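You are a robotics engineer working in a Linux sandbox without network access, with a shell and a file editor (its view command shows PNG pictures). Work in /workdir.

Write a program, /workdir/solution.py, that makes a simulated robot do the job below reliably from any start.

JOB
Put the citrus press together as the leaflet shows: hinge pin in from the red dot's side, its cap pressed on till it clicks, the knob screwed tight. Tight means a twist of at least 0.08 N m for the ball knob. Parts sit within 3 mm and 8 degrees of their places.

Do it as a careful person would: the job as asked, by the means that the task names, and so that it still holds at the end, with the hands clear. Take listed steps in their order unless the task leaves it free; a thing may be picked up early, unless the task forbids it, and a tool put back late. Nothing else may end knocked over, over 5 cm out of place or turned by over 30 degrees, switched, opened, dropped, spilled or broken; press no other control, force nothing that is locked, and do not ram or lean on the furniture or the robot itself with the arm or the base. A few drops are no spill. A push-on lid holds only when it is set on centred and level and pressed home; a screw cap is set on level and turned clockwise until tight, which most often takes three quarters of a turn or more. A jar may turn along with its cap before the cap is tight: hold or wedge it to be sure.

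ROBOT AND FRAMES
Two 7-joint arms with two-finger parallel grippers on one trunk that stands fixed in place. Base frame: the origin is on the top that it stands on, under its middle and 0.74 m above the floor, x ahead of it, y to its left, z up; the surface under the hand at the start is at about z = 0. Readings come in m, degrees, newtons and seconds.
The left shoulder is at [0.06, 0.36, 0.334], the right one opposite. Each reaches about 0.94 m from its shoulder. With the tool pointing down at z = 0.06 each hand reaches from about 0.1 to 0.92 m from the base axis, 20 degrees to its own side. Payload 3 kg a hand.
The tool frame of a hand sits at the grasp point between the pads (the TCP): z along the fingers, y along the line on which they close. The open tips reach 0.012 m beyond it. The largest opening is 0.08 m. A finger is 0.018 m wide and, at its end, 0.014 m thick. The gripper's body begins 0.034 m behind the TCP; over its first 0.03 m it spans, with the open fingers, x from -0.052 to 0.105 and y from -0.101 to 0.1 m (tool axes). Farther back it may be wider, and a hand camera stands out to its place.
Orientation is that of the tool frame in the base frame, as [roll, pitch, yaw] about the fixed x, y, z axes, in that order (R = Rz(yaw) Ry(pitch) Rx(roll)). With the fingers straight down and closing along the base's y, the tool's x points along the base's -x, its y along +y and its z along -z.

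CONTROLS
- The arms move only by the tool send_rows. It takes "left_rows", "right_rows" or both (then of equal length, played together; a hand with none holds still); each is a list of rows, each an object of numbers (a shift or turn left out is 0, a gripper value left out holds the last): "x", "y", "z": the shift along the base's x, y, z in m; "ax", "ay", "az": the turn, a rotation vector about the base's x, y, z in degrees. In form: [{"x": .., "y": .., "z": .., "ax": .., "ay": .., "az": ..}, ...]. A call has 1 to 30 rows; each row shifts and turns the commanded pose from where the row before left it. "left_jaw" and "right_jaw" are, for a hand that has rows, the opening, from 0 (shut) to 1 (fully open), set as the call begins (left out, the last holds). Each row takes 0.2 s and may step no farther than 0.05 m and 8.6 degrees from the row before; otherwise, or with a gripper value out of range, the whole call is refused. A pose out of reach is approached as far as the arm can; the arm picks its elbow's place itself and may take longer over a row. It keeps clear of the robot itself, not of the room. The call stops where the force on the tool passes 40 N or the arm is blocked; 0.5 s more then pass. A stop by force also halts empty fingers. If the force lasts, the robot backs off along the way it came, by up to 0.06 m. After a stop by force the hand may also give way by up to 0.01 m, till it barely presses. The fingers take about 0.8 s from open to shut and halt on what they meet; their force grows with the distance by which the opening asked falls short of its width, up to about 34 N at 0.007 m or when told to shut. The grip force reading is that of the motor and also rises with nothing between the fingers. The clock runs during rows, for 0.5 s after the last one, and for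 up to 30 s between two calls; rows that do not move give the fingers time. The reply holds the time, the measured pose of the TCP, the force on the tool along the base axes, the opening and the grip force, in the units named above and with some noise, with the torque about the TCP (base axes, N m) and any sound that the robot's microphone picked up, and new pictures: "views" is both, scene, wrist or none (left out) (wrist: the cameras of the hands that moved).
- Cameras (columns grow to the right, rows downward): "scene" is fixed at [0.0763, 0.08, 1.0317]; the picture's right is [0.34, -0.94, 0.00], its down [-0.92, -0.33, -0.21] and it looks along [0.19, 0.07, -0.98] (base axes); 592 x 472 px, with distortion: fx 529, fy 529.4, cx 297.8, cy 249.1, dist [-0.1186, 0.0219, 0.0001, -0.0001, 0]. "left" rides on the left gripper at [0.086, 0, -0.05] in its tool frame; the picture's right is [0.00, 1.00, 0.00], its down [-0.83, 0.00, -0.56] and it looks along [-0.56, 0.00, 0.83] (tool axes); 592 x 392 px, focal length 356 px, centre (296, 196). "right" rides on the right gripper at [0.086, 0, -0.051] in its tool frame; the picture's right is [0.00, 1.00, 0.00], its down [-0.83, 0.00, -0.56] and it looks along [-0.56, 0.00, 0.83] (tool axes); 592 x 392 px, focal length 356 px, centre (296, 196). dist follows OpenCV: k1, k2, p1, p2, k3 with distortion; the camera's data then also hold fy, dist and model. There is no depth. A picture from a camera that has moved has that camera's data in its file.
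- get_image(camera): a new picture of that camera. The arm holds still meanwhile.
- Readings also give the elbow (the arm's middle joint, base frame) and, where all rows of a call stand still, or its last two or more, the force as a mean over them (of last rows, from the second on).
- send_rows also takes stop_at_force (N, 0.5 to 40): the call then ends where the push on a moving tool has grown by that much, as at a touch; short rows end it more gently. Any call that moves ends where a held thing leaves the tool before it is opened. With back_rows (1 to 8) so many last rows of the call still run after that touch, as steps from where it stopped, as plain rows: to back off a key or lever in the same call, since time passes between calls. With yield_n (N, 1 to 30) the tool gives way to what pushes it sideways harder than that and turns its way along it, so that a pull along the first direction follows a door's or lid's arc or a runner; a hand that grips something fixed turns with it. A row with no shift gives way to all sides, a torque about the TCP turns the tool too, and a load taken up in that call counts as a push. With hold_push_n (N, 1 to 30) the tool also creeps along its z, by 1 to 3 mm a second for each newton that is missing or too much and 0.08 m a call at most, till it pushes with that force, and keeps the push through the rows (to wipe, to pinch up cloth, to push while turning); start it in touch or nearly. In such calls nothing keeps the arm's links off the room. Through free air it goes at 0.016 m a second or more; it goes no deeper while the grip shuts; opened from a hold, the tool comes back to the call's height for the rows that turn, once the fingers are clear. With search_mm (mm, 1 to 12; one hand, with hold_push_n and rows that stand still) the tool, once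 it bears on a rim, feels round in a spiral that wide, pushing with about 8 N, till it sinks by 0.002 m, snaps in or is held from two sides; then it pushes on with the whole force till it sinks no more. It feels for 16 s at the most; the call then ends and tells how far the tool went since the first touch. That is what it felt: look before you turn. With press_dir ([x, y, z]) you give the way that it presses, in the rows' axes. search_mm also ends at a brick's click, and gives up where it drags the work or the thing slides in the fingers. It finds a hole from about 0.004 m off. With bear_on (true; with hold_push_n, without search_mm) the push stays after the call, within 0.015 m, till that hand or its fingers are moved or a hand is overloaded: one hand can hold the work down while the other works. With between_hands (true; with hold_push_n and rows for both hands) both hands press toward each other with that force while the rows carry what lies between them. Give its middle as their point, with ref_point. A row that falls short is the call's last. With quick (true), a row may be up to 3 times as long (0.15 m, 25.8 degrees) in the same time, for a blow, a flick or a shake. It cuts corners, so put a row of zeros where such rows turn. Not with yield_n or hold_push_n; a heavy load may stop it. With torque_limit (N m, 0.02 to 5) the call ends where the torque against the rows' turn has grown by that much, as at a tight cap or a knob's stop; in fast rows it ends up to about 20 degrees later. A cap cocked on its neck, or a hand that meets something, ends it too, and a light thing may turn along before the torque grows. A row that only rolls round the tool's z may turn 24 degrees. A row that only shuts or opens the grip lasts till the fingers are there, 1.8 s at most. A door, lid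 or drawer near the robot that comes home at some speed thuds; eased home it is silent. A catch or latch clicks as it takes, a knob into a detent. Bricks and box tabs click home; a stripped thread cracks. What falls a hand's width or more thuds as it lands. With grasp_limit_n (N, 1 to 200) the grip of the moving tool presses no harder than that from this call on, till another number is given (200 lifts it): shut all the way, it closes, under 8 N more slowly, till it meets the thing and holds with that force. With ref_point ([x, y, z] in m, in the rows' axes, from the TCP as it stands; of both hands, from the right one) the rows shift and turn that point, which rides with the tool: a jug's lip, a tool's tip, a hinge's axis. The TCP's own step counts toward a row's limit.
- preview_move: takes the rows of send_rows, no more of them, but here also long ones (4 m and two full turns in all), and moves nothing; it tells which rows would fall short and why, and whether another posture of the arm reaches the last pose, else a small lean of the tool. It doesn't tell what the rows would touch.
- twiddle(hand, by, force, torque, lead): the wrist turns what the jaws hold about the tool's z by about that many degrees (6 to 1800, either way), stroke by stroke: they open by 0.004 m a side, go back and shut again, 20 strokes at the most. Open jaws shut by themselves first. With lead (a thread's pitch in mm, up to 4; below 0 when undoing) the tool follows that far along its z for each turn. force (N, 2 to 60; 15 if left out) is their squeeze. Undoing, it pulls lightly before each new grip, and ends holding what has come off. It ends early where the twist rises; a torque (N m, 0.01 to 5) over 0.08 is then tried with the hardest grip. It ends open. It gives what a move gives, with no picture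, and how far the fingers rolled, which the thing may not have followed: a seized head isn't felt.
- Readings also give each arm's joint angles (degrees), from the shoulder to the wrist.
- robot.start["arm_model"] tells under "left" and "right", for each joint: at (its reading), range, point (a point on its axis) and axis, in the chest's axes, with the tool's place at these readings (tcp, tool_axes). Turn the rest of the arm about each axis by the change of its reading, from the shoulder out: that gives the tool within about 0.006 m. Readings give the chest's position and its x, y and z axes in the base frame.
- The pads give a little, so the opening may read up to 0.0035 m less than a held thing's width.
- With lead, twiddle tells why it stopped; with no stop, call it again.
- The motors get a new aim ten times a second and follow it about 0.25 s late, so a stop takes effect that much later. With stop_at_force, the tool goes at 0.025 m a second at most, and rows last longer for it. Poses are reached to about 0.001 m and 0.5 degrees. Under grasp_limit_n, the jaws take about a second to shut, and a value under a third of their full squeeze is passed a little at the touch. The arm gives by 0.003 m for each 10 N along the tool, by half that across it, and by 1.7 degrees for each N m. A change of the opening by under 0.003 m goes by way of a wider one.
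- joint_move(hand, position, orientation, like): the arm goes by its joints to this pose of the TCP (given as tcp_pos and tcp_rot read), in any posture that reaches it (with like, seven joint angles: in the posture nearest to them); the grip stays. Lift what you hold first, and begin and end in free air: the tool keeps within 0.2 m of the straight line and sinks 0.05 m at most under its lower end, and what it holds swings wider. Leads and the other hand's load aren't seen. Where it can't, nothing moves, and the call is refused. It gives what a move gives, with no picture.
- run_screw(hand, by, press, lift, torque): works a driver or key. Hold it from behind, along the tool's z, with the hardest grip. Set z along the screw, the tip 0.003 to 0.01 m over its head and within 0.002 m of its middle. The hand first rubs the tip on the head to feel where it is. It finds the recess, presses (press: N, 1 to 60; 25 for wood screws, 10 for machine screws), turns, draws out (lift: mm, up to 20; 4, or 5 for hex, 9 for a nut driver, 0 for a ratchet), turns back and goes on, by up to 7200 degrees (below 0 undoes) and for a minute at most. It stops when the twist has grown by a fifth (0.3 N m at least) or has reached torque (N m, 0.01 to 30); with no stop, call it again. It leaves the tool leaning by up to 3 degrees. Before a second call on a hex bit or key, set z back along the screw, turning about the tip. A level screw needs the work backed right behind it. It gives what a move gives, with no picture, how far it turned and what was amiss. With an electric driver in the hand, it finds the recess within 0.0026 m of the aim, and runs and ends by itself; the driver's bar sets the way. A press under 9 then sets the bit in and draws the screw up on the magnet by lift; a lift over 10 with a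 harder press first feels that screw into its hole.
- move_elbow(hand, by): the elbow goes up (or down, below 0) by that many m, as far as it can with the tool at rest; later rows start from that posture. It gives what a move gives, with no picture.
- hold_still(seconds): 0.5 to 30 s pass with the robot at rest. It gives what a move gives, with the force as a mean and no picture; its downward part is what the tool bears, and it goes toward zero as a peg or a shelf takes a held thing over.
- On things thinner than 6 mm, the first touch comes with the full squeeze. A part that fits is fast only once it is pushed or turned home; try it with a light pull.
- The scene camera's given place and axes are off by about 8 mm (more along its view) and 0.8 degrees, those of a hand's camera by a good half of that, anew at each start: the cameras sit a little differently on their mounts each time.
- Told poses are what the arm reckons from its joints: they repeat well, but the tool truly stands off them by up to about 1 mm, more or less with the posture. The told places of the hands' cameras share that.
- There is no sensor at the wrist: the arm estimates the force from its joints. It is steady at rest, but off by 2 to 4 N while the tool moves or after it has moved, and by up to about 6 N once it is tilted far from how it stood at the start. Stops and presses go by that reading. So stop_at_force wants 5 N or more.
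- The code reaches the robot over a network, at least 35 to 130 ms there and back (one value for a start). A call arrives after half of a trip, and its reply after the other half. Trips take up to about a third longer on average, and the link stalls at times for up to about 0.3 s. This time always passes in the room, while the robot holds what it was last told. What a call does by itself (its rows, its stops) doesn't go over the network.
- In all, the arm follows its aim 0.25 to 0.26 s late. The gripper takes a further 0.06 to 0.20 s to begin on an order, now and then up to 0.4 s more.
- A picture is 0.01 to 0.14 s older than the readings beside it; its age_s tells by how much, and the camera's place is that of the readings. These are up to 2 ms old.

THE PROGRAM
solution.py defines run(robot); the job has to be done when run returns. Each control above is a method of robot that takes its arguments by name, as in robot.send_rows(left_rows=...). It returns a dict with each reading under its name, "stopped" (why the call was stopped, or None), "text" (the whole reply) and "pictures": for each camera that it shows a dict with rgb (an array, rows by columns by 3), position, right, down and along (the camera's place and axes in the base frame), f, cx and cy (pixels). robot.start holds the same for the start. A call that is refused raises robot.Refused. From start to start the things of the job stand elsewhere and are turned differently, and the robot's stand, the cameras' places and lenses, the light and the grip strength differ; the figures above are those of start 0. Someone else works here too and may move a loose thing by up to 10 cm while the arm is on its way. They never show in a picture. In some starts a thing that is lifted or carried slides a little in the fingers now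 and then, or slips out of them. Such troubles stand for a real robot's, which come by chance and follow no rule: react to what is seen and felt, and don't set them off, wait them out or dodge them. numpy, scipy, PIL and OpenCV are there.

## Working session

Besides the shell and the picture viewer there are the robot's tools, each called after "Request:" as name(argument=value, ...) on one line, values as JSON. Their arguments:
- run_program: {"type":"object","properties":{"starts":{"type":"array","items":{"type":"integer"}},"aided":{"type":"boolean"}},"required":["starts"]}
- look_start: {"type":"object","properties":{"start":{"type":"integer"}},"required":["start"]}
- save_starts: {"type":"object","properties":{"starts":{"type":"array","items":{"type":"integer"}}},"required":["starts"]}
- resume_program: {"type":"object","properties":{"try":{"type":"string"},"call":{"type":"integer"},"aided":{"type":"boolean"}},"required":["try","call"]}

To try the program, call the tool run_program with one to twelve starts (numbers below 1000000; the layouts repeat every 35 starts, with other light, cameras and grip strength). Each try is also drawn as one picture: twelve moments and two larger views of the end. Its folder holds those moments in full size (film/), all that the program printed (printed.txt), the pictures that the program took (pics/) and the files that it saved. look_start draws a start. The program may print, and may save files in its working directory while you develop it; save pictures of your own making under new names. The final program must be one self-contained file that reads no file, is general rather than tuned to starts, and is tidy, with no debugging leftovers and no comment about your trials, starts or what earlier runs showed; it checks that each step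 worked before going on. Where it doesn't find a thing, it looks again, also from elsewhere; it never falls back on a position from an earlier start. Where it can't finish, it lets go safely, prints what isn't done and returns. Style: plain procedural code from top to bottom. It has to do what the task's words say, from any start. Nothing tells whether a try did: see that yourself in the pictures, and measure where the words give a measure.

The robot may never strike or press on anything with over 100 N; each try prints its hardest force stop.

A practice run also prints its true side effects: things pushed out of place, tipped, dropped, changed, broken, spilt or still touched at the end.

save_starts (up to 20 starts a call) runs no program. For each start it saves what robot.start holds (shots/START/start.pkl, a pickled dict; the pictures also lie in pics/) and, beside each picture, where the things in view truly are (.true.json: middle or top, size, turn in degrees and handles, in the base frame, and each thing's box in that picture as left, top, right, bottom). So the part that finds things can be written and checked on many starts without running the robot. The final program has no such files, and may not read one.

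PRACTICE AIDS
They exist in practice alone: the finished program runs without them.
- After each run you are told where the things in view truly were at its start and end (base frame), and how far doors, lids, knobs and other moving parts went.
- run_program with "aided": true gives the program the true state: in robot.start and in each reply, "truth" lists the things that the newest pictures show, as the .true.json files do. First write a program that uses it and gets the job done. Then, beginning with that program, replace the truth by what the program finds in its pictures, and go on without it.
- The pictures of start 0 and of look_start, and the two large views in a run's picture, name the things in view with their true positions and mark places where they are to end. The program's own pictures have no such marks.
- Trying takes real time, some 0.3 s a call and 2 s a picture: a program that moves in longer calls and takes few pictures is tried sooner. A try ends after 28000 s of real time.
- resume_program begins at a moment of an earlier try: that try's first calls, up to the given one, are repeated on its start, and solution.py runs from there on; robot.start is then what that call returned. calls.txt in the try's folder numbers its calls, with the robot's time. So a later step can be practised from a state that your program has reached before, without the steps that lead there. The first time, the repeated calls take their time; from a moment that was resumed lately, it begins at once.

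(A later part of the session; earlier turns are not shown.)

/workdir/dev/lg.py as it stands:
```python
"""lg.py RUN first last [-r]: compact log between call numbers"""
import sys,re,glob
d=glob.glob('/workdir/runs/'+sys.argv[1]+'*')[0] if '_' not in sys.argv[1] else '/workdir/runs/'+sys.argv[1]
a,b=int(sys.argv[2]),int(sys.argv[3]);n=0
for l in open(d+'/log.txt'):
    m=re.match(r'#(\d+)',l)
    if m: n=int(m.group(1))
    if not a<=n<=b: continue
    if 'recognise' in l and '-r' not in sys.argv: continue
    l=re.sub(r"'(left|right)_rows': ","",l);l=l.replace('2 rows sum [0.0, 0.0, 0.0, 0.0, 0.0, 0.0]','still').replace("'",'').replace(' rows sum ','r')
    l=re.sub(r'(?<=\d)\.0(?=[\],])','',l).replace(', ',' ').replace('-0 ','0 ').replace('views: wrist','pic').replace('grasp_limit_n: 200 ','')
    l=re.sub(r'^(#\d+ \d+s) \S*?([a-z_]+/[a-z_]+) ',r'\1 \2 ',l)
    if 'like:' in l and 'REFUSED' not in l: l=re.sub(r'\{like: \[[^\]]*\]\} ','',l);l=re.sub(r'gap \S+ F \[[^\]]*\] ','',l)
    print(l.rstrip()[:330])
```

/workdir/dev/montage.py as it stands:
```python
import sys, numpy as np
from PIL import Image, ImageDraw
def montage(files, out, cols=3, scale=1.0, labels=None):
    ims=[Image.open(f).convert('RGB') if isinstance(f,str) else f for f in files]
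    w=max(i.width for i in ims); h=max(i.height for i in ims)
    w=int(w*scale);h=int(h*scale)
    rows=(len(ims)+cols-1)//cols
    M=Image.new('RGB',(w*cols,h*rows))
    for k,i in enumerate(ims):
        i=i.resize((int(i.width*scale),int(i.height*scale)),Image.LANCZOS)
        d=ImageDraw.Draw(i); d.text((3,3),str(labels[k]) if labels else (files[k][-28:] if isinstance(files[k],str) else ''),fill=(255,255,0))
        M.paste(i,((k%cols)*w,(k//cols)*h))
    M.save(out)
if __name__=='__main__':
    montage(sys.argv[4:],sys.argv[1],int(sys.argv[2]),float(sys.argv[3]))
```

```bash
cd /workdir/dev; ls ../runs | tail -20; python3 lg.py 033_start8 150 215 | cut -c1-260
```

```text
032_start0
032_start1
032_start2
032_start3
032_start4
032_start5
032_start6
032_start7
033_start1
033_start10
033_start11
033_start12
033_start14
033_start2
033_start4
033_start5
033_start6
033_start7
033_start8
033_start9
#150 326s fetch/look r {still pic} -> [170.3 138.9 92.4] gap 57.6 F [-1.8 0.1 0.5]
   FIT50 locate {reamer: [0.52 -2.54 0 0 0 -1.5] slack: [0 0 0.18 0 0 0]} {reamer: 0.78}
#151 327s fetch/move r {1r[-0.3 -6.3 -13.3 0 0 -1.5]} -> [169.9 132.9 78.7] gap 57.6 F [0 1.5 0.2]
#152 328s fetch/look r {still pic} -> [169.9 133.1 79.1] gap 57.6 F [0.2 1.8 0]
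   FIT51 locate {reamer: [-0.1 0.04 0 0 0 -0.45] slack: [0 0 0.17 0 0 0]} {reamer: 0.79}
#153 329s fetch/move r {2r[0 -0.1 -30.2 0.1 0 -0.5]} -> [169.9 132.6 48.5] gap 57.6 F [0.6 0.9 -1.2]
#154 331s fetch/feel r {7r[0 0 -24.9 0 0 0] stop_at_force: 10} -> [170.5 132.5 23.7] gap 57.6 F [-0.1 -1.3 -1]
#155 332s fetch/jaws r {still right_jaw: 0.0} -> [170.6 132.5 23.8] gap 38.5 F [-0.1 -1.1 -1.3]
#156 334s fetch/move r {2r[-0.1 0.1 10 0.1 0 0]} -> [170 132.7 33.9] gap 38.5 F [-1 1.1 -1]
#157 334s fetch/move r {2r[0 0 44.9 0 0 0]} -> [169.5 132.2 78.7] gap 38.5 F [0.6 0.8 -3.4]
#158 336s look_at_load/look r {still pic} -> [169.8 132.3 78.3] gap 38.5 F [-0.4 0.8 -3]
   FIT52 check_grip {reamer: [0 0 0.05 0 0 0]} {reamer: 0.26}
   FIT53 check_grip {reamer: [1.32 0.06 -1.65 -0.06 2.58 0.01]} {reamer: 0.44}
   FIT54 check_grip {reamer: [1.33 0.06 -1.66 -0.05 2.58 0.01]} {reamer: 0.43}
#159 337s set_out/swing r -> [224 152.9 210.2] J [38 6 36 134 -31 35 -131]
#160 339s set_out/swing r -> [334.8 82.6 229.6] J [56 3 2 131 0 46 -93]
#161 340s look_at_load/look r {still pic} -> [334.8 82.6 229.6] gap 38.5 F [0.7 1.3 -0.6]
   FIT55 check_grip {reamer: [0 0 0.01 0 -0.02 0]} {reamer: 0.46}
   FIT56 check_grip {reamer: [0 0.02 0 0.01 -0.12 0.02]} {reamer: 0.46}
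   FIT57 check_grip {reamer: [0.01 0.02 -0.02 0.02 -0.14 0.02]} {reamer: 0.46}
   FIT58 check_stand {slack: [0.02 0.01 0.08 0.01 -0.01 0] stand: [0.74 0.46 0 0 0 -0.25] cup: [-0.43 -1.29 0 0 0 -0] funnel: [-0.07 -0.03 0.04 0.01 -0.03 -0.05]} {stand: 0.81 cup: 0.42 funnel: 0.78}
#162 342s mount/move r {1r[-0.7 0 -21.7 1.4 2.3 -0.2]} -> [334.8 81.7 207.9] gap 38.5 F [0.5 0.2 -1.1]
#163 343s look_at_load/look r {still pic} -> [334.6 81.8 208.2] gap 38.5 F [0.3 0 -1.4]
   FIT59 check_grip {reamer: [-0.01 0.01 0.01 0 -0.04 0]} {reamer: 0.47}
   FIT60 check_grip {reamer: [0.18 0.03 -0.17 -0.11 -1.34 -0]} {reamer: 0.42}
   FIT61 check_grip {reamer: [-0.06 0.07 0.04 -0.02 -0.32 0.03]} {reamer: 0.48}
   FIT62 check_stand {slack: [0 0 -0.12 0.01 -0.03 -0] stand: [0.25 -0.13 0 0 0 0.15] cup: [-0.18 -0.38 0 0 0 0] funnel: [0.21 -0.01 0.11 0.06 -0.03 -0.15]} {stand: 0.81 cup: 0.36 funnel: 0.77}
#164 345s lower_in/move r {3r[-0.4 0 -71.1 0 0.1 0.1]} -> [333.7 82 136.6] gap 38.5 F [1.5 1.7 -1]
#165 346s look_at_load/look r {still pic} -> [333.8 81.9 136.7] gap 38.5 F [1.2 1.8 -1.1]
   FIT63 check_grip {reamer: [0.39 0 0.14 -0.02 0.39 0]} {reamer: 0.64}
   FIT64 check_grip {reamer: [0.6 -0.12 -0.04 0.04 1.28 -0.05]} {reamer: 0.6}
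   FIT65 check_grip {reamer: [0.72 -0.12 -0.25 0.05 1.11 -0.04]} {reamer: 0.61}
   FIT66 check_stand {slack: [0.12 0.03 0.51 0.03 0.04 -0.01] stand: [0.05 0.05 0 0 0 0.06] cup: [1.13 -0.12 0 0 0 0] funnel: [-0.05 0.3 0.06 -0.13 0.23 0.17]} {stand: 0.6 cup: 0.47 funnel: 0.85}
#166 348s lower_in/feel r {4r[-0.1 0.1 -10.7 0.1 0.2 0.1] stop_at_force: 10} -> [334.6 82.4 132.4] gap 38.5 F [-0.8 0.9 0.6] stopped in row 4 (right hand): the force on the tool changed by as much as was asked; the commanded pose now lies on the rows line as f
PRINT Trying again since the reamer stopped 7 mm from its place.
#167 350s back_out/move r {8r[0.3 0 96.9 -1.6 -2.4 0.1]} -> [334.6 82.1 228.8] gap 38.5 F [0.9 2.2 -2.3]
== advance reamer checkpoint 167
  >> plan_put reamer right mounts=True cost=0.0 tilt=- cpu 0
#168 352s set_out/swing r -> [334 82 227.7] J [88 4 -31 131 7 46 -99]
#169 353s look_at_load/look r {still pic} -> [334 82 227.7] gap 38.5 F [0.4 0.4 -0.6]
   FIT67 check_grip {reamer: [0.14 0 0.06 0 -0.15 0]} {reamer: 0.31}
   FIT68 check_grip {reamer: [0.51 0.05 -0.1 -0.09 -7 -0]} {reamer: 0.41}
   FIT69 check_grip {reamer: [1.71 0.08 3 -0.2 -23.46 -0.12]} {reamer: 0.36}
   FIT70 check_stand {slack: [-0.03 0 -0.5 -0.01 -0.03 0] stand: [-0.06 -0.2 0 0 0 -0.07] cup: [-0.31 -0.37 0 0 0 0] funnel: [-0.2 0.02 0.09 0.13 -0.09 -0.32]} {stand: 0.83 cup: 0.36 funnel: 0.76}
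#170 355s mount/move r {2r[-0.7 0.5 -19.7 -3.3 -6.2 -0.1]} -> [333.1 82.5 207.6] gap 38.5 F [1 -0.7 0.1]
#171 356s look_at_load/look r {still pic} -> [333.1 82.6 207.9] gap 38.5 F [0.6 -0.9 -0.3]
   FIT71 check_grip {reamer: [-0.01 0 0.02 -0.01 0 0]} {reamer: 0.41}
   FIT72 check_grip {reamer: [0.15 0.07 -0.14 -0.11 -1.12 0.03]} {reamer: 0.43}
   FIT73 check_grip {reamer: [0.1 0.08 -0.06 -0.14 -1.1 0.02]} {reamer: 0.42}
   FIT74 check_stand {slack: [0 0 0.05 0.03 -0.02 0] stand: [-0.1 0 0 0 0 -0] cup: [-0.1 -0.13 0 0 0 0] funnel: [-0.09 0.02 0.09 0.07 -0.06 0.07]} {stand: 0.8 cup: 0.45 funnel: 0.78}
#172 358s lower_in/move r {3r[0 0.2 -71.2 0 0 -0.1]} -> [333.1 82.7 136.2] gap 38.5 F [0.1 -0.3 -0.2]
#173 359s look_at_load/look r {still pic} -> [332.8 82.6 136.5] gap 38.5 F [0.5 -0.2 -0.1]
   FIT75 check_grip {reamer: [0.34 0.01 0.09 -0.02 0.22 0]} {reamer: 0.54}
   FIT76 check_grip {reamer: [0.19 0.12 0.32 -0.19 1.72 0.02]} {reamer: 0.6}
   FIT77 check_grip {reamer: [0.17 0.08 0.17 -0.17 2.12 0.02]} {reamer: 0.61}
   FIT78 check_stand {slack: [0.14 0.05 0.6 0.02 0 -0.01] stand: [0.1 0.1 0 0 0 0.14] funnel: [-0.07 0.18 0.07 -0.06 0.15 0.1]} {stand: 0.68 cup: 0 funnel: 0.81}
#174 362s lower_in/feel r {4r[-0.1 -0.1 -10.7 0.1 0.2 0.2] stop_at_force: 10} -> [333.9 82.8 131.5] gap 38.5 F [0.4 1.8 0.5] stopped in row 4 (right hand): the force on the tool changed by as much as was asked; the commanded pose now lies on the rows line as f
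PRINT Trying again since the reamer stopped 6 mm from its place.
#175 364s back_out/move r {8r[-0.1 -0.6 96 3.3 6.2 0.2]} -> [332.3 82 227.5] gap 38.5 F [-0.3 1.9 -2.5]
== advance reamer checkpoint 175
  >> plan_put reamer right mounts=False cost=0.0 tilt=- cpu 0
#176 366s set_out/swing r -> [280.2 107.7 288.3] J [74 -5 -8 132 -7 48 -53]
#177 368s set_out/swing r -> [291.8 105.7 223.8] J [43 4 25 132 -31 46 6]
#178 370s set_out/swing r -> [285.6 125.2 205.4] J [12 12 58 133 -54 44 64]
#179 372s set_out/swing r -> [137.8 136.1 132.7] J [12 34 67 133 -42 45 79]
#180 373s look_at_load/look r {still pic} -> [137.7 136.1 132.6] gap 38.5 F [-1 0.2 -0.9]
   FIT79 check_grip {reamer: [-0.17 0 -0.05 0 -0.12 0]} {reamer: 0.32}
   FIT80 check_grip {reamer: [0.79 0.05 -0.56 -0.1 -6.44 0]} {reamer: 0.4}
   FIT81 check_grip {reamer: [0.8 0.05 -0.56 -0.1 -6.46 -0]} {reamer: 0.39}
#181 375s set_down/move r {5r[0.5 0.3 -90.7 -3.3 5.6 0]} -> [137.3 136.5 41.7] gap 38.5 F [0.2 -0.1 -0.4]
#182 376s set_down/move r {5r[0.2 0 -20 -0.1 0 -0.1]} -> [138.2 136.6 23.2] gap 38.5 F [0.4 0.1 1.2]
#183 378s let_go/jaws r {still right_jaw: 0.6375} -> [138.2 136.4 21.9] gap 51.5 F [0.1 0.7 -1.3]
#184 380s back_out/move r {10r[-0.7 -0.3 110.3 3.3 -5.5 0.1]} -> [137 135.9 132] gap 51.5 F [0 -0.6 -2.8]
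== advance reamer checkpoint 184
#185 382s set_out/swing r -> [348.2 110.8 204.3] J [21 27 40 106 -11 74 62]
#186 384s set_out/swing r -> [432.3 82 410.2] J [30 20 14 80 19 104 45]
#187 384s look_down/look r {still pic} -> [433.1 81.7 410.1] gap 51.5 F [0.3 -1.3 -1.7]
#188 387s set_out/swing r -> [215.8 135.2 410.9] J [39 2 22 106 29 90 57]
#189 388s look_down/look r {still pic} -> [216.2 135.2 410.8] gap 51.5 F [0.1 -1.1 -2]
  >> plan_next reamer right mounts=True cost=1.2 tilt=0 cpu 1
#190 391s set_out/swing r -> [253.5 111.4 185.1] J [30 18 40 120 -12 64 12]
#191 393s set_out/swing r -> [138.2 133.2 92] J [17 36 60 134 -54 39 -32]
#192 394s fetch/jaws r {still right_jaw: 0.725} -> [138.2 133.3 92] gap 58.3 F [0.9 -1.3 -0.8]
#193 395s fetch/look r {still pic} -> [138.2 133.3 92] gap 58.3 F [0.7 -1.1 -0.8]
   FIT82 locate {reamer: [0.08 0.32 0 0 0 -0.59] slack: [0 0 0.35 0 0 0]} {reamer: 0.81}
#194 396s fetch/move r {1r[-3.2 1.6 -13.4 -0.1 0.1 -0.7]} -> [134.6 134.6 78.5] gap 58.3 F [0 0.6 -1.5]
#195 397s fetch/look r {still pic} -> [135.1 134.4 78.3] gap 58.3 F [0 1.1 -1]
   FIT83 locate {reamer: [0.18 -0.23 0 0 0 0.17] slack: [0 0 0.22 0.01 0 0]} {reamer: 0.83}
#196 399s fetch/move r {2r[-0.1 0.1 -30.2 0.1 0 0.2]} -> [134.9 134.9 48.2] gap 58.3 F [-0.2 1 -1.5]
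#197 401s fetch/feel r {7r[-0.1 0 -24.9 0.1 0 0.1] stop_at_force: 10} -> [135.2 135.1 23.7] gap 58.3 F [-0.2 0.6 -1.8]
#198 402s fetch/jaws r {still right_jaw: 0.0} -> [134.8 134.3 23.8] gap 38.5 F [0.2 0.6 -2.2]
#199 403s fetch/move r {2r[-0.1 -0.1 9.9 0.1 0 0]} -> [134.6 134.4 33.3] gap 38.5 F [1.3 -0.6 -2.9]
#200 404s fetch/move r {2r[0.1 0.1 45.1 0 -0.1 0.1]} -> [134.7 134 78.7] gap 38.5 F [0.3 1 -1.1]
#201 405s look_at_load/look r {still pic} -> [134.7 134.1 78.6] gap 38.5 F [0.1 0.9 -1.3]
   FIT84 check_grip {reamer: [-0.05 0.01 0.09 0 0.06 -0]} {reamer: 0.31}
   FIT85 check_grip {reamer: [1.09 0.09 -1.4 -0.03 2.68 0.01]} {reamer: 0.46}
   FIT86 check_grip {reamer: [0.32 0.12 -0.23 -0.11 4.11 0.02]} {reamer: 0.44}
#202 407s set_out/swing r -> [208.9 139.3 166.4] J [29 14 48 133 -45 41 -38]
#203 409s set_out/swing r -> [335.9 80.7 229.2] J [54 3 4 131 0 46 -92]
#204 410s look_at_load/look r {still pic} -> [335.7 80.9 228.9] gap 38.2 F [0 0.9 -0.7]
   FIT87 check_grip {reamer: [0.31 -0.01 0.37 0.03 -0.22 -0]} {reamer: 0.44}
   FIT88 check_grip {reamer: [-0.27 0.08 1.36 -0.01 -0.26 0]} {reamer: 0.5}
   FIT89 check_grip {reamer: [-1.15 0.13 2.82 -0.1 1.3 0.03]} {reamer: 0.49}
   FIT90 check_stand {slack: [0 0 -0.47 0 -0.01 0] stand: [-0.18 0.03 0 0 0 -0.12] cup: [0 -0.11 0 0 0 0] funnel: [-0.15 -0.23 0.09 0.15 -0.14 -0.1]} {stand: 0.81 cup: 0.4 funnel: 0.77}
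#205 412s mount/move r {1r[-1.2 1.1 -20.4 1 2.1 -0.2]} -> [334.3 82.2 208.3] gap 38.2 F [0.7 0.1 -0.9]
#206 413s look_at_load/look r {still pic} -> [334.3 82 208.4] gap 38.2 F [0.7 0.1 -1.7]
   FIT91 check_grip {reamer: [-0.06 -0.01 0.21 0.03 -0.28 -0]} {reamer: 0.46}
   FIT92 check_grip {reamer: [-0.49 0.06 0.91 -0.05 -0.31 0.02]} {reamer: 0.49}
   FIT93 check_grip {reamer: [-0.47 0.06 0.88 -0.05 -0.34 0.02]} {reamer: 0.49}
   FIT94 check_stand {slack: [0 0 0.03 -0.01 -0.02 0] stand: [-0.01 -0.09 0 0 0 0.09] cup: [0.21 0.05 0 0 0 0] funnel: [0.03 -0.19 0.09 0.06 -0.12 -0.18]} {stand: 0.81 cup: 0.35 funnel: 0.77}
#207 415s lower_in/move r {3r[-0.1 0 -71 -0.1 -0.2 0.1]} -> [334.4 83.3 144.4] gap 18.7 F [-4.8 -4.2 15.6]
#208 416s look_at_load/look r {still pic} -> [334.4 83.4 144.5] gap 18.4 F [-4.5 -4.1 15.4]
PRINT Trying again since the reamer does not sit in the fingers as it should.
#209 419s regain_free_air/jaws r {still right_jaw: 0.725} -> [334.3 83.4 144.4] gap 57.6 F [1.2 0.3 -0.3]
#210 421s back_out/move r {8r[0.9 -2.1 84.3 -1.2 -1.8 -0.1]} -> [334.7 79.8 221.6] gap 57.6 F [-1 1.7 -2.4]
== advance reamer checkpoint 210
#211 423s set_out/swing r -> [395.3 97.6 301] J [46 12 5 106 10 75 -24]
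#212 426s set_out/swing r -> [432.4 81.8 410.3] J [32 20 12 80 19 104 45]
#213 427s look_down/look r {still pic} -> [432.3 81.8 410.3] gap 57.6 F [0.2 -0.7 -0.5]
#214 429s set_out/swing r -> [347.5 16.5 427.7] J [30 0 12 104 22 102 42]
#215 430s set_out/swing r -> [261.3 -60.1 410.4] J [34 -21 7 128 24 99 39]
```

```bash
cd /workdir/dev; cat showfit.py; python3 showfit.py 033_start8 1 51 52 53 63 67 68 84 91
```

```text
import sys,pickle
from sol import *
from PIL import Image
from montage import montage
DIR=['']
def revive(v):
    v=dict(v)
    if 'rgb' not in v: v['rgb']=cv2.imread(DIR[0]+'/'+v['file'])[:,:,::-1]
    rgb=v['rgb'].astype(np.float32);job['read']={v['hand']+'_tcp_pos':[0,0,0],v['hand']+'_tcp_rot':[0,0,0],v['hand']+'_finger_gap':0}
    n=new_view(v['hand'],dict(pictures={v['hand']:dict(rgb=rgb,f=v['f'],cx=296,cy=196)}));v['layers']=n['layers'];v['rgb']=rgb;return v
def draw(v,state,names,k=1,crop=None):
    im=cv2.resize(v['rgb'].astype(np.uint8),None,fx=k,fy=k,interpolation=cv2.INTER_CUBIC)
    for name in names:
        for P,N,F in edges_of(v,state,name):
            uv=project(v,P);d,w=find_edges(v,uv,N,1)
            for u,dd,ww in zip(uv,d,w): cv2.circle(im,tuple(np.round(((u+0.5)*k-0.5)*16).astype(int)),13,(0,255,255) if abs(dd)<1.2 and ww>.3 else (255,0,255),-1,cv2.LINE_AA,4)
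    if crop: im=im[int(crop[1]*k):int(crop[3]*k),int(crop[0]*k):int(crop[2]*k)]
    return Image.fromarray(im)
if __name__=='__main__':
    import glob
    DIR[0]='/workdir/runs/'+sys.argv[1];F=pickle.load(open(DIR[0]+'/fits.pkl','rb'));k=float(sys.argv[2]);ims=[];lab=[]
    for a in sys.argv[3:]:
        i,*c=a.split(':');views,names,spread,widths,s0,(st,seen)=F[int(i)]
        for v in views: ims.append(draw(revive(v),st,names,k,[int(x) for x in c[0].split(',')] if c else None));lab.append(i)
    montage(ims,'/workdir/dev/m1.png',min(len(ims),max(1,1900//max(i.width for i in ims))),1,lab)
```

View /workdir/dev/m1.png

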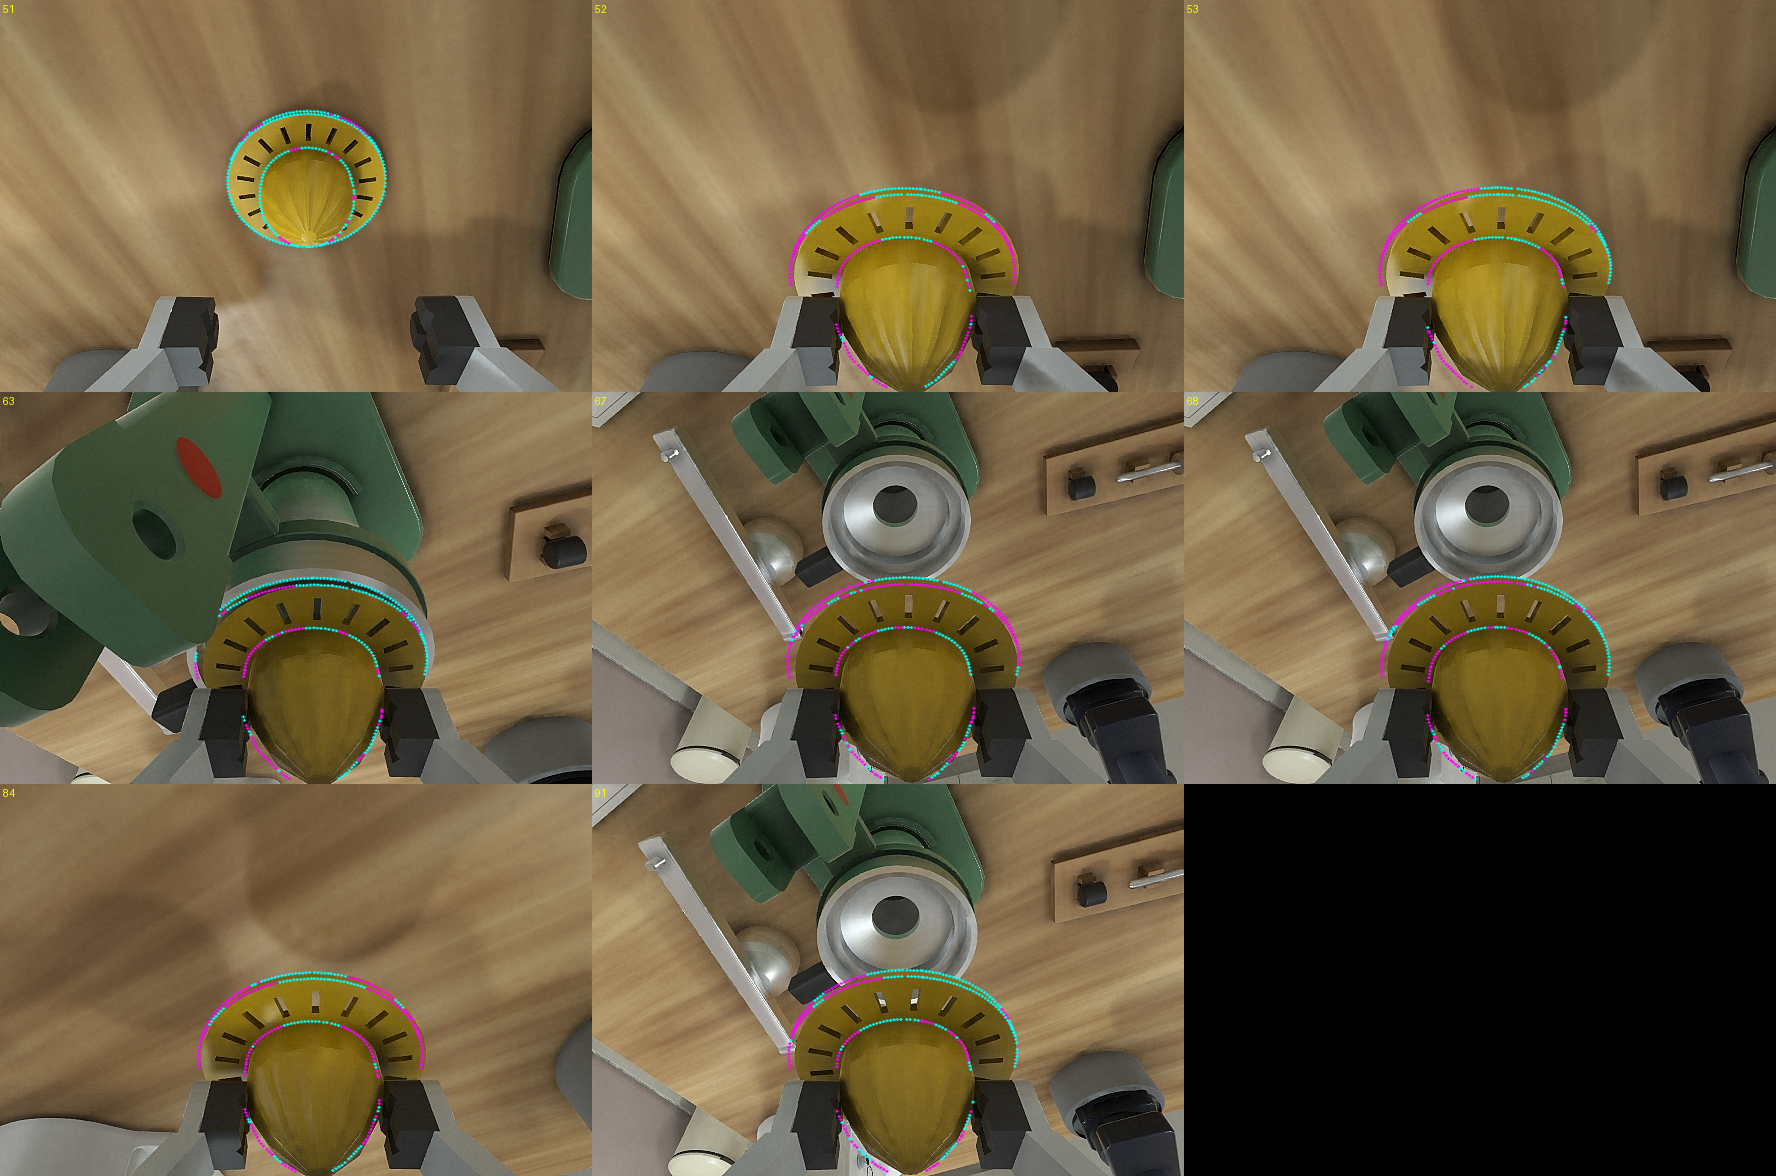

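```bash
cd /workdir/dev; for s in 1 2 4 5 6 7 8 9 10 11 12 14; do echo "-- $s"; grep -h "FIT.* calibrate" ../runs/033_start$s/log.txt | cut -c1-200; done; python3 showfit.py 033_start8 1 0 1
```

```text
-- 1
   FIT0 calibrate {'lens': [-2.38, -1.23, 1.24, 0.25, -0.09, 0.3], 'stand': [-1.89, 4.21, 0.0, 0.0, -0.0, 0.6]} {'stand': 0.63, 'pad': 0.6}
   FIT1 calibrate {'lens': [1.42, 1.47, 2.64, 0.13, 0.1, 0.3], 'stand': [-0.16, -0.63, -0.0, -0.0, -0.0, -0.19]} {'stand': 0.65, 'pad': 0.63}
-- 2
   FIT0 calibrate {'lens': [3.05, -5.48, 2.26, -0.44, -0.18, -0.05], 'stand': [-0.14, 2.65, -0.0, -0.0, 0.0, 0.3]} {'stand': 0.69, 'pad': 0.61}
   FIT1 calibrate {'lens': [2.83, 1.32, 6.65, -0.53, 0.17, 0.53], 'stand': [-0.27, 0.6, -0.0, -0.0, 0.0, -0.16]} {'stand': 0.68, 'pad': 0.69}
-- 4
   FIT0 calibrate {'lens': [0.44, 4.16, -1.65, 0.04, 0.22, 0.48], 'stand': [2.71, -4.62, -0.0, 0.0, -0.0, 0.55]} {'stand': 0.67, 'pad': 0.69}
   FIT1 calibrate {'lens': [-1.34, 2.46, 4.45, 0.19, 0.08, 0.02], 'stand': [0.32, -1.26, -0.0, -0.0, 0.0, -0.1]} {'stand': 0.37, 'pad': 0.49}
   FIT2 calibrate {'lens': [0.09, 0.0, 0.02, -0.01, -0.04, 0.01], 'stand': [-0.37, 0.4, -0.0, 0.0, -0.0, 0.15]} {'stand': 0.7, 'pad': 0.73}
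   FIT3 calibrate {'lens': [-1.8, 2.86, 5.23, 0.23, 0.09, -0.01], 'stand': [-0.62, -0.51, -0.0, -0.0, 0.0, -0.22]} {'stand': 0.74, 'pad': 0.75}
-- 5
   FIT0 calibrate {'lens': [-2.24, 3.07, 9.09, -0.3, -0.08, 0.17], 'stand': [-3.02, -2.54, -0.0, 0.0, -0.0, 1.2]} {'stand': 0.63, 'pad': 0.63}
   FIT1 calibrate {'lens': [1.59, 1.81, -5.4, 0.52, -0.24, 0.27], 'stand': [0.03, 0.21, -0.0, 0.0, -0.0, -0.12]} {'stand': 0.66, 'pad': 0.71}
-- 6
   FIT0 calibrate {'lens': [-1.38, -3.03, 4.02, 0.14, 0.36, 0.16], 'stand': [-0.67, -0.91, 0.0, 0.0, 0.0, -0.08]} {'stand': 0.22, 'pad': 0.59}
   FIT1 calibrate {'lens': [-1.5, -3.11, 4.07, 0.09, 0.41, 0.14], 'stand': [1.08, 3.67, -0.0, 0.0, 0.0, 1.13]} {'stand': 0.6, 'pad': 0.6}
   FIT2 calibrate {'lens': [1.05, 0.15, -1.8, -0.12, -0.13, 0.13], 'stand': [0.25, 0.37, -0.0, 0.0, -0.0, 0.07]} {'stand': 0.65, 'pad': 0.59}
-- 7
   FIT0 calibrate {'lens': [-0.36, -1.12, 1.62, 0.28, -0.39, -0.1], 'stand': [2.93, 6.45, 0.0, 0.0, -0.0, -0.07]} {'stand': 0.7, 'pad': 0.7}
   FIT1 calibrate {'lens': [3.71, -3.36, -3.41, 0.29, -0.27, -0.24], 'stand': [-0.08, -0.31, -0.0, 0.0, 0.0, -0.16]} {'stand': 0.64, 'pad': 0.65}
-- 8
   FIT0 calibrate {'lens': [2.13, -3.12, 7.61, 0.53, 0.23, 0.12], 'stand': [2.82, 6.14, -0.0, 0.0, 0.0, 0.36]} {'stand': 0.6, 'pad': 0.54}
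   FIT1 calibrate {'lens': [3.97, -1.9, 3.5, 0.5, 0.15, -0.29], 'stand': [0.07, -0.15, -0.0, 0.0, 0.0, 0.36]} {'stand': 0.69, 'pad': 0.31}
-- 9
   FIT0 calibrate {'lens': [-1.4, 0.71, 4.31, 0.34, -0.22, 0.02], 'stand': [-2.09, 2.99, 0.0, -0.0, -0.0, 0.04]} {'stand': 0.66, 'pad': 0.66}
   FIT1 calibrate {'lens': [0.55, -0.92, -5.06, 0.0, 0.11, 0.55], 'stand': [0.94, 0.16, -0.0, 0.0, -0.0, -0.07]} {'stand': 0.58, 'pad': 0.64}
-- 10
   FIT0 calibrate {'lens': [2.68, 1.66, -4.54, 0.45, -0.0, -0.22], 'stand': [1.43, -2.33, 0.0, -0.0, -0.0, 0.38]} {'stand': 0.68, 'pad': 0.65}
   FIT1 calibrate {'lens': [-1.91, 1.65, 9.01, -0.4, 0.04, 0.05], 'stand': [-0.02, -0.44, -0.0, 0.0, -0.0, -0.1]} {'stand': 0.64, 'pad': 0.57}
-- 11
   FIT0 calibrate {'lens': [-1.43, 0.7, 1.35, -0.65, -0.24, -0.57], 'stand': [6.45, 6.44, -0.0, -0.0, -0.0, -0.39]} {'stand': 0.68, 'pad': 0.68}
   FIT1 calibrate {'lens': [-5.6, 1.81, 2.64, -0.29, 0.0, -0.0], 'stand': [-0.19, -0.76, 0.0, -0.0, -0.0, -0.08]} {'stand': 0.69, 'pad': 0.62}
-- 12
   FIT0 calibrate {'lens': [-1.36, 0.89, -4.33, -0.3, 0.47, 0.65], 'stand': [-3.68, 2.1, -0.0, -0.0, 0.0, -1.19]} {'stand': 0.69, 'pad': 0.72}
   FIT1 calibrate {'lens': [0.93, 0.81, 5.4, 0.24, 0.37, -0.2], 'stand': [0.34, 0.15, -0.0, 0.0, -0.0, -0.01]} {'stand': 0.71, 'pad': 0.63}
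-- 14
   FIT0 calibrate {'lens': [-2.1, 3.05, 11.07, 0.06, 0.01, 0.23], 'stand': [-3.26, -4.18, -0.0, 0.0, -0.0, -0.25]} {'stand': 0.68, 'pad': 0.64}
   FIT1 calibrate {'lens': [-3.78, 0.94, 0.7, -0.24, 0.44, 0.29], 'stand': [0.0, -0.16, -0.0, -0.0, 0.0, 0.02]} {'stand': 0.59, 'pad': 0.66}
```

View /workdir/dev/m1.png

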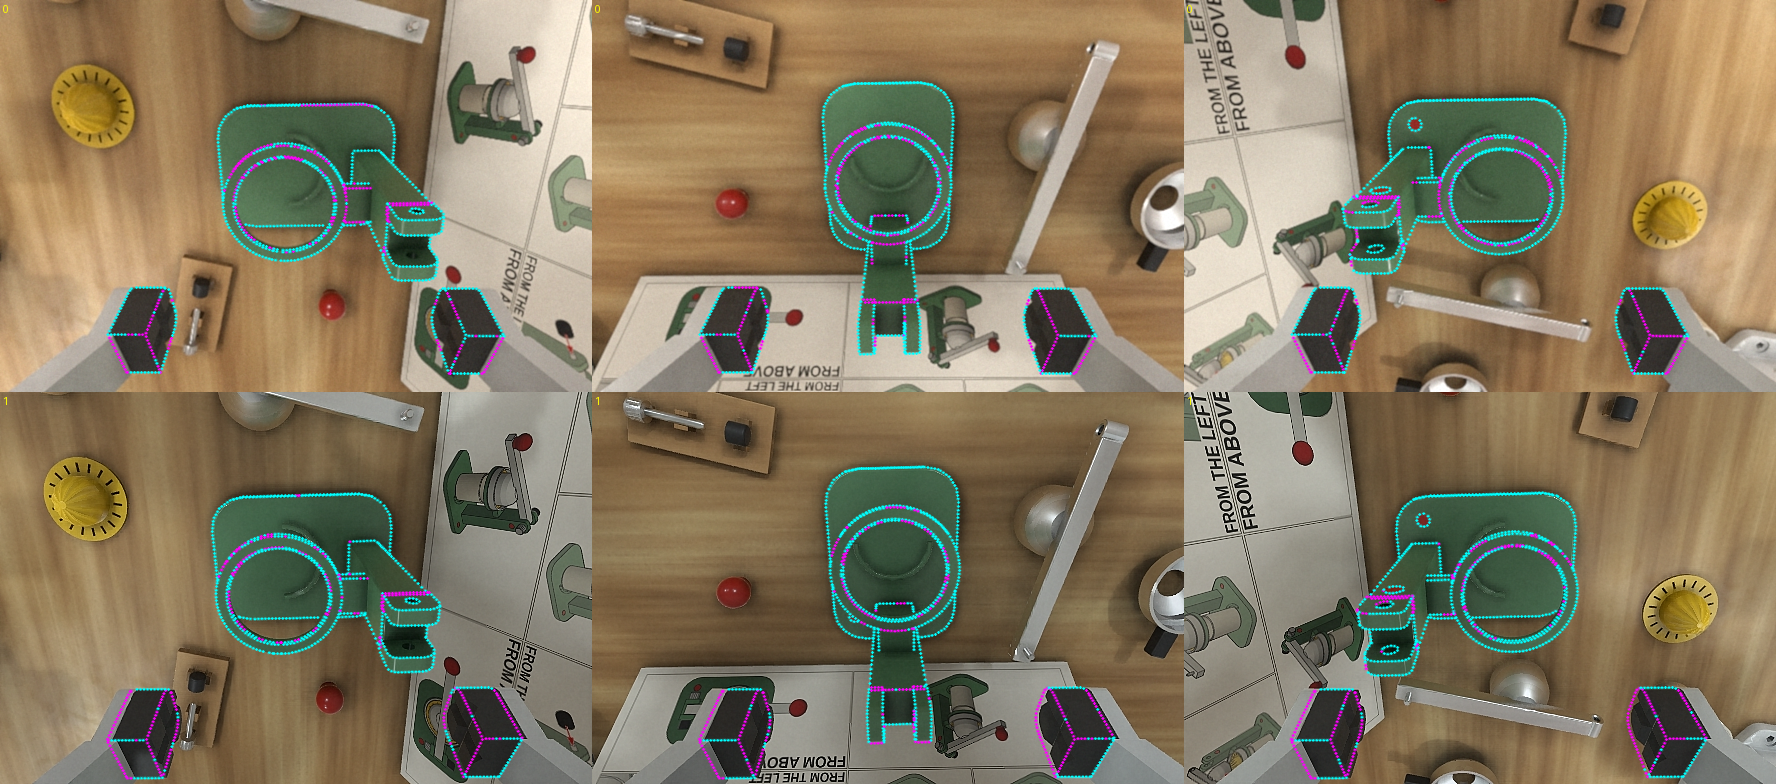

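```bash
cd /workdir/dev; for s in 10 11 5 9 12; do echo "-- $s"; grep -n "PRINT" ../runs/033_start$s/log.txt | cut -c1-150 | uniq -f1 | head -20; done; cat ../runs/033_start10/printed.txt | head -20
```

```text
-- 10
403:PRINT Trying again, since the hand has no room to mount the pin.
418:PRINT Trying again, since joint_move was refused: it found no way there; nothing moved.
477:PRINT Trying again, since the hand has no room to mount the pin.
561:PRINT Giving up, since a step failed too often.
567:PRINT Not done: mounting the pin, mounting the cap, mounting the knob.
-- 11
420:PRINT Trying again, since the hand has no room to mount the pin.
500:PRINT Trying again, since the left hand was stopped: stopped in row 1 (left hand): the held thing left the tool; the commanded pose is now the mea
542:PRINT Trying again, since the hand has no room to mount the pin.
562:PRINT Trying again, since the right hand was stopped: stopped in row 4 (right hand): the held thing left the tool; the commanded pose is now the m
609:PRINT Trying again, since the hand has no room to mount the pin.
610:PRINT Giving up, since a step failed too often.
628:PRINT Not done: mounting the pin, mounting the cap, mounting the knob.
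-- 5
111:PRINT Trying again, since the hands find no room to mount the cup.
256:PRINT Giving up, since a step failed too often.
259:PRINT Not done: mounting the cup, mounting the funnel, mounting the reamer, mounting the lever, mounting the pin, mounting the cap, mounting the k
-- 9
104:PRINT Trying again, since the cup is not where it was.
287:PRINT Trying again, since the hands find no room to mount the lever.
369:PRINT Giving up, since a step failed too often.
373:PRINT Not done: mounting the lever, mounting the pin, mounting the cap, mounting the knob.
-- 12
458:PRINT Trying again, since the cap is not where it was.
466:PRINT Trying again, since the hands find no room to mount the cap.
523:PRINT Giving up, since a step failed too often.
527:PRINT Not done: mounting the cap, mounting the knob.
#206 ~hand has no room to mount the pin.
#210 Trying again, since joint_move was refused: it found no way there; nothing moved.
#248 ~hand has no room to mount the pin.
#291 Giving up, since a step failed too often.
#296 Not done: pin, cap, knob.
#296 real 940 s, cpu 97 s
```

```bash
cd /workdir/dev; python3 lg.py 033_start10 190 250 | cut -c1-230 | grep -v "FIT.*check_grip"
```

```text
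#190 380s set_out/swing l -> [567.4 550.4 458] J [-34 -17 12 125 4 49 -3]
#191 382s set_out/swing l -> [578 138.4 457.6] J [8 -11 16 117 -4 55 -6]
#192 384s set_out/swing l -> [296.5 -174.5 458.8] J [48 -5 21 110 -12 61 -10]
#193 386s set_out/swing l -> [299.7 -88.4 100.2] J [59 22 4 125 -8 48 -11]
#194 387s fetch/jaws l {still left_jaw: 0.375} -> [299.8 -88.2 100.1] gap 30.1 F [0.1 -0.5 1.9]
#195 388s fetch/look l {still pic} -> [299.8 -88.2 100.1] gap 30.1 F [0.1 -0.5 2]
   FIT87 locate {pin: [0.83 0.56 0 0 0 0.72] slack: [0 0 -0.01 0 0 -0]} {pin: 0.7}
#196 389s fetch/move l {1r[2.4 -9.9 -19 0.1 0 0.7]} -> [302.2 -98.3 80.4] gap 30.1 F [-0.7 0.7 1.9]
#197 390s fetch/look l {still pic} -> [301.8 -98.3 80.7] gap 30.1 F [-0.5 1 1.3]
   FIT88 locate {pin: [-0.39 0.09 0 0 0 -0.4] slack: [0.01 0 -0.02 0 0 0]} {pin: 0.64}
#198 392s fetch/move l {2r[-0.3 0.3 -29.7 0 0 -0.4]} -> [301.9 -98.2 51.6] gap 30.1 F [0.1 0.7 2.1]
#199 394s fetch/feel l {7r[-0.1 0.1 -25.2 0 0 0] stop_at_force: 10} -> [301.9 -97.9 25.9] gap 30.1 F [-0.6 -0.5 2.3]
#200 395s fetch/jaws l {still left_jaw: 0.0} -> [301.9 -97.9 25.9] gap 15.0 F [-0.7 0 2.3]
#201 396s fetch/move l {3r[-0.1 -0.1 10.1 0 -0.1 0]} -> [301.6 -97.8 36.5] gap 15.0 F [-1 0.2 -1.5]
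#202 397s fetch/move l {2r[0 0 44.9 0.1 0 0]} -> [301.1 -98 80.8] gap 15.0 F [-0.8 0.7 -0.1]
#203 398s look_at_load/look l {still pic} -> [301.6 -97.7 80.8] gap 15.0 F [-0.8 1.3 0.3]
#204 401s set_out/swing l -> [333.7 -88.2 256.1] J [57 2 3 127 -10 52 -3]
#205 402s set_out/swing l -> [388 145.2 242.3] J [42 -12 -8 143 -4 63 -6]
#206 403s look_at_load/look l {still pic} -> [388.1 144.8 242] gap 15.0 F [0.1 0.3 0.5]
   FIT95 check_stand {slack: [0 0 -0.01 -0.03 0.03 -0.01] stand: [0.04 0.15 0 0 0 -0.05] cup: [0.25 0.07 0 0 0 0] funnel: [0.02 0.11 0 0.01 0.05 0.61] reamer: [0.03 0.11 0 0 0 0] lever: [-0.51 -0.53 -0.32 0.21 -0.56 -0.66]} {stand
PRINT Trying again since the hand has no room to mount the pin.
== advance pin checkpoint 206
  >> plan_put pin left mounts=True cost=0.0 tilt=- cpu 0
#207 405s set_out/swing l -> [387.9 144.9 242.5] J [28 -11 6 143 -1 63 -9]
#208 406s look_at_load/look l {still pic} -> [387.9 144.8 242.6] gap 15.0 F [0 0 0.9]
   FIT99 check_stand {slack: [-0.03 0 0.09 -0.02 0.03 -0.01] stand: [0.17 -0.01 0 0 0 0.13] cup: [-0.01 0.1 0 0 0 0] funnel: [0.37 -0.04 -0.03 0.02 0.08 -0.12] reamer: [-0.17 0.09 -0.01 0 0 -0] lever: [-0.32 0 -0.21 -0.03 -0.05 -0
PRINT Trying again since the hand has no room to mount the pin.
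== advance pin checkpoint 208
  >> plan_put pin left mounts=False cost=0.0 tilt=- cpu 0
#209 409s set_out/swing l -> [428.3 110.6 344.7] J [30 -25 12 148 -37 46 -21]
#210 412s set_out/swing l -> [375.5 31.3 324.3] J [29 -26 14 155 -97 14 -58]
REFUSED advance/advance/set_out/swing left {like: [31 -27 14 162 -158 -17 -95]} from [29 -26 14 155 -97 14 -58]
PRINT Trying again since joint_move was refused: it found no way there; nothing moved.
== advance pin checkpoint 210
  >> plan_put pin left mounts=False cost=0.0 tilt=- cpu 0
#211 414s set_out/swing l -> [333.6 23.2 541.8] J [38 -48 7 152 -76 10 -60]
#212 416s set_out/swing l -> [372.5 -8.1 420.8] J [44 -28 -5 157 -47 -7 -58]
#213 418s set_out/swing l -> [436 31.5 293.9] J [48 -8 -13 161 -19 -24 -56]
#214 422s set_out/swing l -> [207.6 -5.1 206.2] J [45 -7 -1 162 -85 -22 -75]
#215 425s set_out/swing l -> [133 157.3 124.9] J [35 -5 18 164 -152 -20 -94]
#216 426s look_at_load/look l {still pic} -> [133 157.2 125] gap 15.0 F [-1.5 -0.8 1.1]
#217 428s set_down/move l {5r[0 0 -89.9 0 0 0]} -> [133.3 156.8 35.5] gap 15.0 F [-3.5 -0.6 2.8]
#218 430s set_down/move l {6r[-0.1 0.1 -20.1 0 0 0]} -> [132.5 157.3 15.5] gap 15.0 F [-2.7 1 4.1]
#219 431s let_go/jaws l {still left_jaw: 0.35} -> [132.5 157.3 15.4] gap 28.0 F [-2.9 1 3]
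#220 433s back_out/move l {10r[0.1 0.1 109.9 0.1 -0.1 -0.1]} -> [132.4 157.5 124.9] gap 28.0 F [-3.2 1.4 0.2]
== advance pin checkpoint 220
#221 436s set_out/swing l -> [389.8 268.4 199.8] J [13 -8 -18 153 -136 -22 -69]
#222 438s set_out/swing l -> [536.8 269.7 254.8] J [31 -11 -24 150 -83 19 -54]
#223 440s set_out/swing l -> [447.4 275.2 236.9] J [47 -14 -28 147 -29 60 -40]
#224 442s set_out/swing l -> [428.4 112.1 409.6] J [56 -2 -29 107 15 104 27]
#225 443s look_down/look l {still pic} -> [428.5 112.3 409.5] gap 28.0 F [-2.1 0.5 0.6]
#226 445s set_out/swing l -> [311.5 115.1 428.6] J [46 -20 -13 125 18 104 32]
#227 446s set_out/swing l -> [201.3 135.2 409.8] J [39 -38 1 142 22 102 39]
#228 447s look_down/look l {still pic} -> [201.5 135 409.7] gap 28.0 F [-0.8 -0.2 1.9]
  >> plan_next pin right mounts=True cost=4.7 tilt=15 cpu 0
#229 449s park/swing l -> [404.7 302.9 424.2] J [0 -27 0 131 15 94 26]
#230 451s park/swing l -> [418.8 616 435.6] J [-39 -16 0 119 8 86 13]
#231 453s park/swing l -> [169.7 883.5 442.2] J [-76 -5 -2 108 0 77 -0]
#232 456s set_out/swing r -> [501.1 -428.7 488.8] J [-18 -26 12 124 -10 74 16]
#233 458s set_out/swing r -> [319.5 133.9 251.1] J [24 6 43 129 -41 43 33]
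#234 460s set_out/swing r -> [124.3 141.2 93.7] J [32 30 48 129 -30 42 42]
#235 462s fetch/jaws r {still right_jaw: 0.375} -> [123.4 141.6 93.6] gap 29.7 F [0.5 0.6 0.8]
#236 463s fetch/look r {still pic} -> [123.5 141.7 93.7] gap 29.7 F [0.5 0.7 1.2]
   FIT103 locate {pin: [-0.43 0.38 0 0 0 -0.77] slack: [0 0 0.02 0 0 0]} {pin: 0.58}
#237 464s fetch/move r {2r[8.7 15.5 -22.8 0 0 -0.7]} -> [132.9 157 70] gap 29.7 F [0.7 -0.9 2.3]
#238 465s fetch/look r {still pic} -> [132.9 156.8 70.2] gap 29.7 F [0.6 -0.9 2]
   FIT104 locate {pin: [0 -0.02 0 0 0 0.56] slack: [-0.01 0 0.1 0 0 -0]} {pin: 0.66}
#239 466s fetch/move r {2r[-0.3 0.1 -30 0.1 0 0.5]} -> [132.3 156.9 40.3] gap 29.7 F [-0.1 -1.1 1.2]
#240 468s fetch/feel r {7r[0 0 -25 0 0 0] stop_at_force: 10} -> [132 157.3 15.2] gap 29.7 F [0.9 -0.6 1.3]
#241 470s fetch/jaws r {still right_jaw: 0.0} -> [132.1 157.3 15.3] gap 15.0 F [0.9 -0.5 1.4]
#242 471s fetch/move r {3r[0.2 0 10.1 -0.1 0.1 0]} -> [132.2 157.4 25] gap 15.0 F [0.4 -0.3 -0.1]
#243 472s fetch/move r {2r[0 -0.1 45.1 0.1 0 0]} -> [132.4 156.3 70.1] gap 15.0 F [-0.6 0.6 -1]
#244 473s look_at_load/look r {still pic} -> [132.4 156.5 69.9] gap 15.0 F [-0.3 0.6 -0.7]
#245 475s set_out/swing r -> [222.7 113.2 165.8] J [37 14 37 129 -23 52 47]
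#246 477s set_out/swing r -> [456.4 84.4 452.2] J [47 -6 1 115 4 50 75]
#247 478s set_out/swing r -> [388 145.4 242.3] J [52 14 1 114 19 52 84]
#248 479s look_at_load/look r {still pic} -> [387.9 145.5 242] gap 15.0 F [1.5 -0.7 0.7]
   FIT111 check_stand {slack: [-0.03 -0.01 0.13 -0.02 0.02 -0.01] stand: [-0.28 -0.27 0 0 0 0.11] cup: [-0.26 0.04 0 0 0 0] funnel: [0.29 -0.08 -0.04 0.01 0.02 -0.29] reamer: [-0.18 -0.06 0 0 0 0] lever: [-0.56 0.11 -0.1 0.05 -0.0
PRINT Trying again since the hand has no room to mount the pin.
== advance pin checkpoint 248
  >> plan_put pin right mounts=True cost=0.0 tilt=- cpu 0
#249 481s set_out/swing r -> [387.9 145.5 242.1] J [52 14 1 114 19 51 84]
#250 482s look_at_load/look r {still pic} -> [387.9 145.5 242.1] gap 15.0 F [1.2 -0.4 0.8]
   FIT115 check_stand {slack: [-0.06 0 0.21 -0.03 0.03 -0.01] stand: [0.1 0.13 0 0 0 -0.08] cup: [-0.17 0.09 0 0 0 0] funnel: [0.26 -0.07 -0.05 0 0.02 0.05] reamer: [-0.17 -0.03 0 0 0 0] lever: [-0.37 -0.09 -0.11 -0.01 -0.03 0.03]
PRINT Trying again since the hand has no room to mount the pin.
== advance pin checkpoint 250
  >> plan_put pin right mounts=False cost=0.0 tilt=- cpu 0
```

```bash
cd /workdir/dev; ls; cat t_all.py offline.py; grep -il "stand" ../runs/*/result* 2>/dev/null | head -3; ls ../runs/033_start5 | grep -v "^v_\|^cp_"
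```

```text
X1.pkl
X2.pkl
__pycache__
base.py
build.py
bundle.py
devtools.py
ed.py
explore.py
fit0.py
fit1.py
kin.py
layouts.py
lg.py
m1.png
m2.png
montage.py
o1.txt
offline.py
refine.py
shapes.py
showfit.py
sol.py
src
t_all.py
t_cap.py
t_col.py
t_crop.py
t_cup.py
t_cup2.py
t_det.py
t_det2.py
t_fing.py
t_hand.py
t_kin.py
t_lug.py
t_names.py
t_reach.py
t_ref1.py
t_ref2.py
t_route.py
t_self.py
t_self2.py
t_self3.py
t_self4.py
t_self5.py
t_sv.py
t_sv2.py
t_why.py
vis.py
w_cap.py
w_cap2.py
w_cap3.py
w_cap4.py
w_cap5.py
w_cap6.py
w_common.py
w_full.py
w_knob.py
w_pin.py
w_probe.py
w_self.py
w_steps.py
w_survey.py
from offline import *
import time,sys
def txt(p): return '%s%3d %3.1f+%3.1f'%(p['hand'][0],tilt_of(p['grasp']),p['take']['cost'],p['put']['cost']) if p else '------------'
for s in [int(a) for a in sys.argv[1:]] or layouts.STARTS:
    setup(s);out=[];t0=time.time()
    for n in PLACE:
        p=plan_transfer(n,[job['at'][n]]) if n!='cap' else None;t=n[:3]+' '+txt(p)
        if not p:
            p=plan_detour(n);t=n[:3].upper()+' '+txt(p)
            if p: job['at'][n]=p['put']['goal'];t+='>'+txt(plan_transfer(n,[job['at'][n]]))
        out.append(t)
        job['at'][n]=job['at']['stand']@PLACE[n];job['mounted'].append(n)
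    print('%2d'%s,'|'.join(out),'%.0fs'%(time.time()-t0),flush=True)
from sol import *
import layouts
NAME={'green press stand':'stand','juice cup':'cup','juice funnel':'funnel','reamer cone':'reamer','press lever':'lever','hinge pin':'pin','pin cap':'cap','ball knob':'knob','pin rest':'rest','citrus press leaflet':'leaflet'}
def from_truth(things):
    at={};T={NAME[t['name']]:t for t in things if t['name'] in NAME}
    for n,t in T.items():
        x,y,z=np.array(t['centre'])*1e3;yaw=t['yaw']
        if n=='funnel': at[n]=flat(x,y,yaw)@shift(-13)
        elif n=='pin': at[n]=flat(x,y,yaw-11,z)
        elif n=='cap': at[n]=flat(x,y,yaw-157,z)
        elif n=='leaflet': at[n]=flat(x,y,yaw+90)@shift(-96.5)
        else: at[n]=flat(x,y,yaw)
    if 'rest' not in at and 'pin' in at: at['rest']=at['pin']@shift(-17.6,0,-20)
    return at
def setup(s):
    job.clear();job['at']=from_truth(layouts.truth(s).values());job['clutter']=[]
    if 'reamer' not in job['at']: job['at']['reamer']=flat(420,280)
    job['mounted']=['stand']
    L=job['at'].pop('leaflet');job['boards']=leaflet_hull(L)+leaflet_hull(shift(L[0,3],L[1,3]-550));job['set down']=[];job['shunned']={h:[] for h in SIDE};job.update(held=None,holder=None)
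    job['table']=(-400,max(440,max(T[1,3] for T in job['at'].values())+50))
def tilt_of(G): return round(np.degrees(np.arcsin(G[2,0])))
calls.txt
film
film.png
fits.pkl
log.txt
pics
printed.txt
solution.py
views.pkl
```

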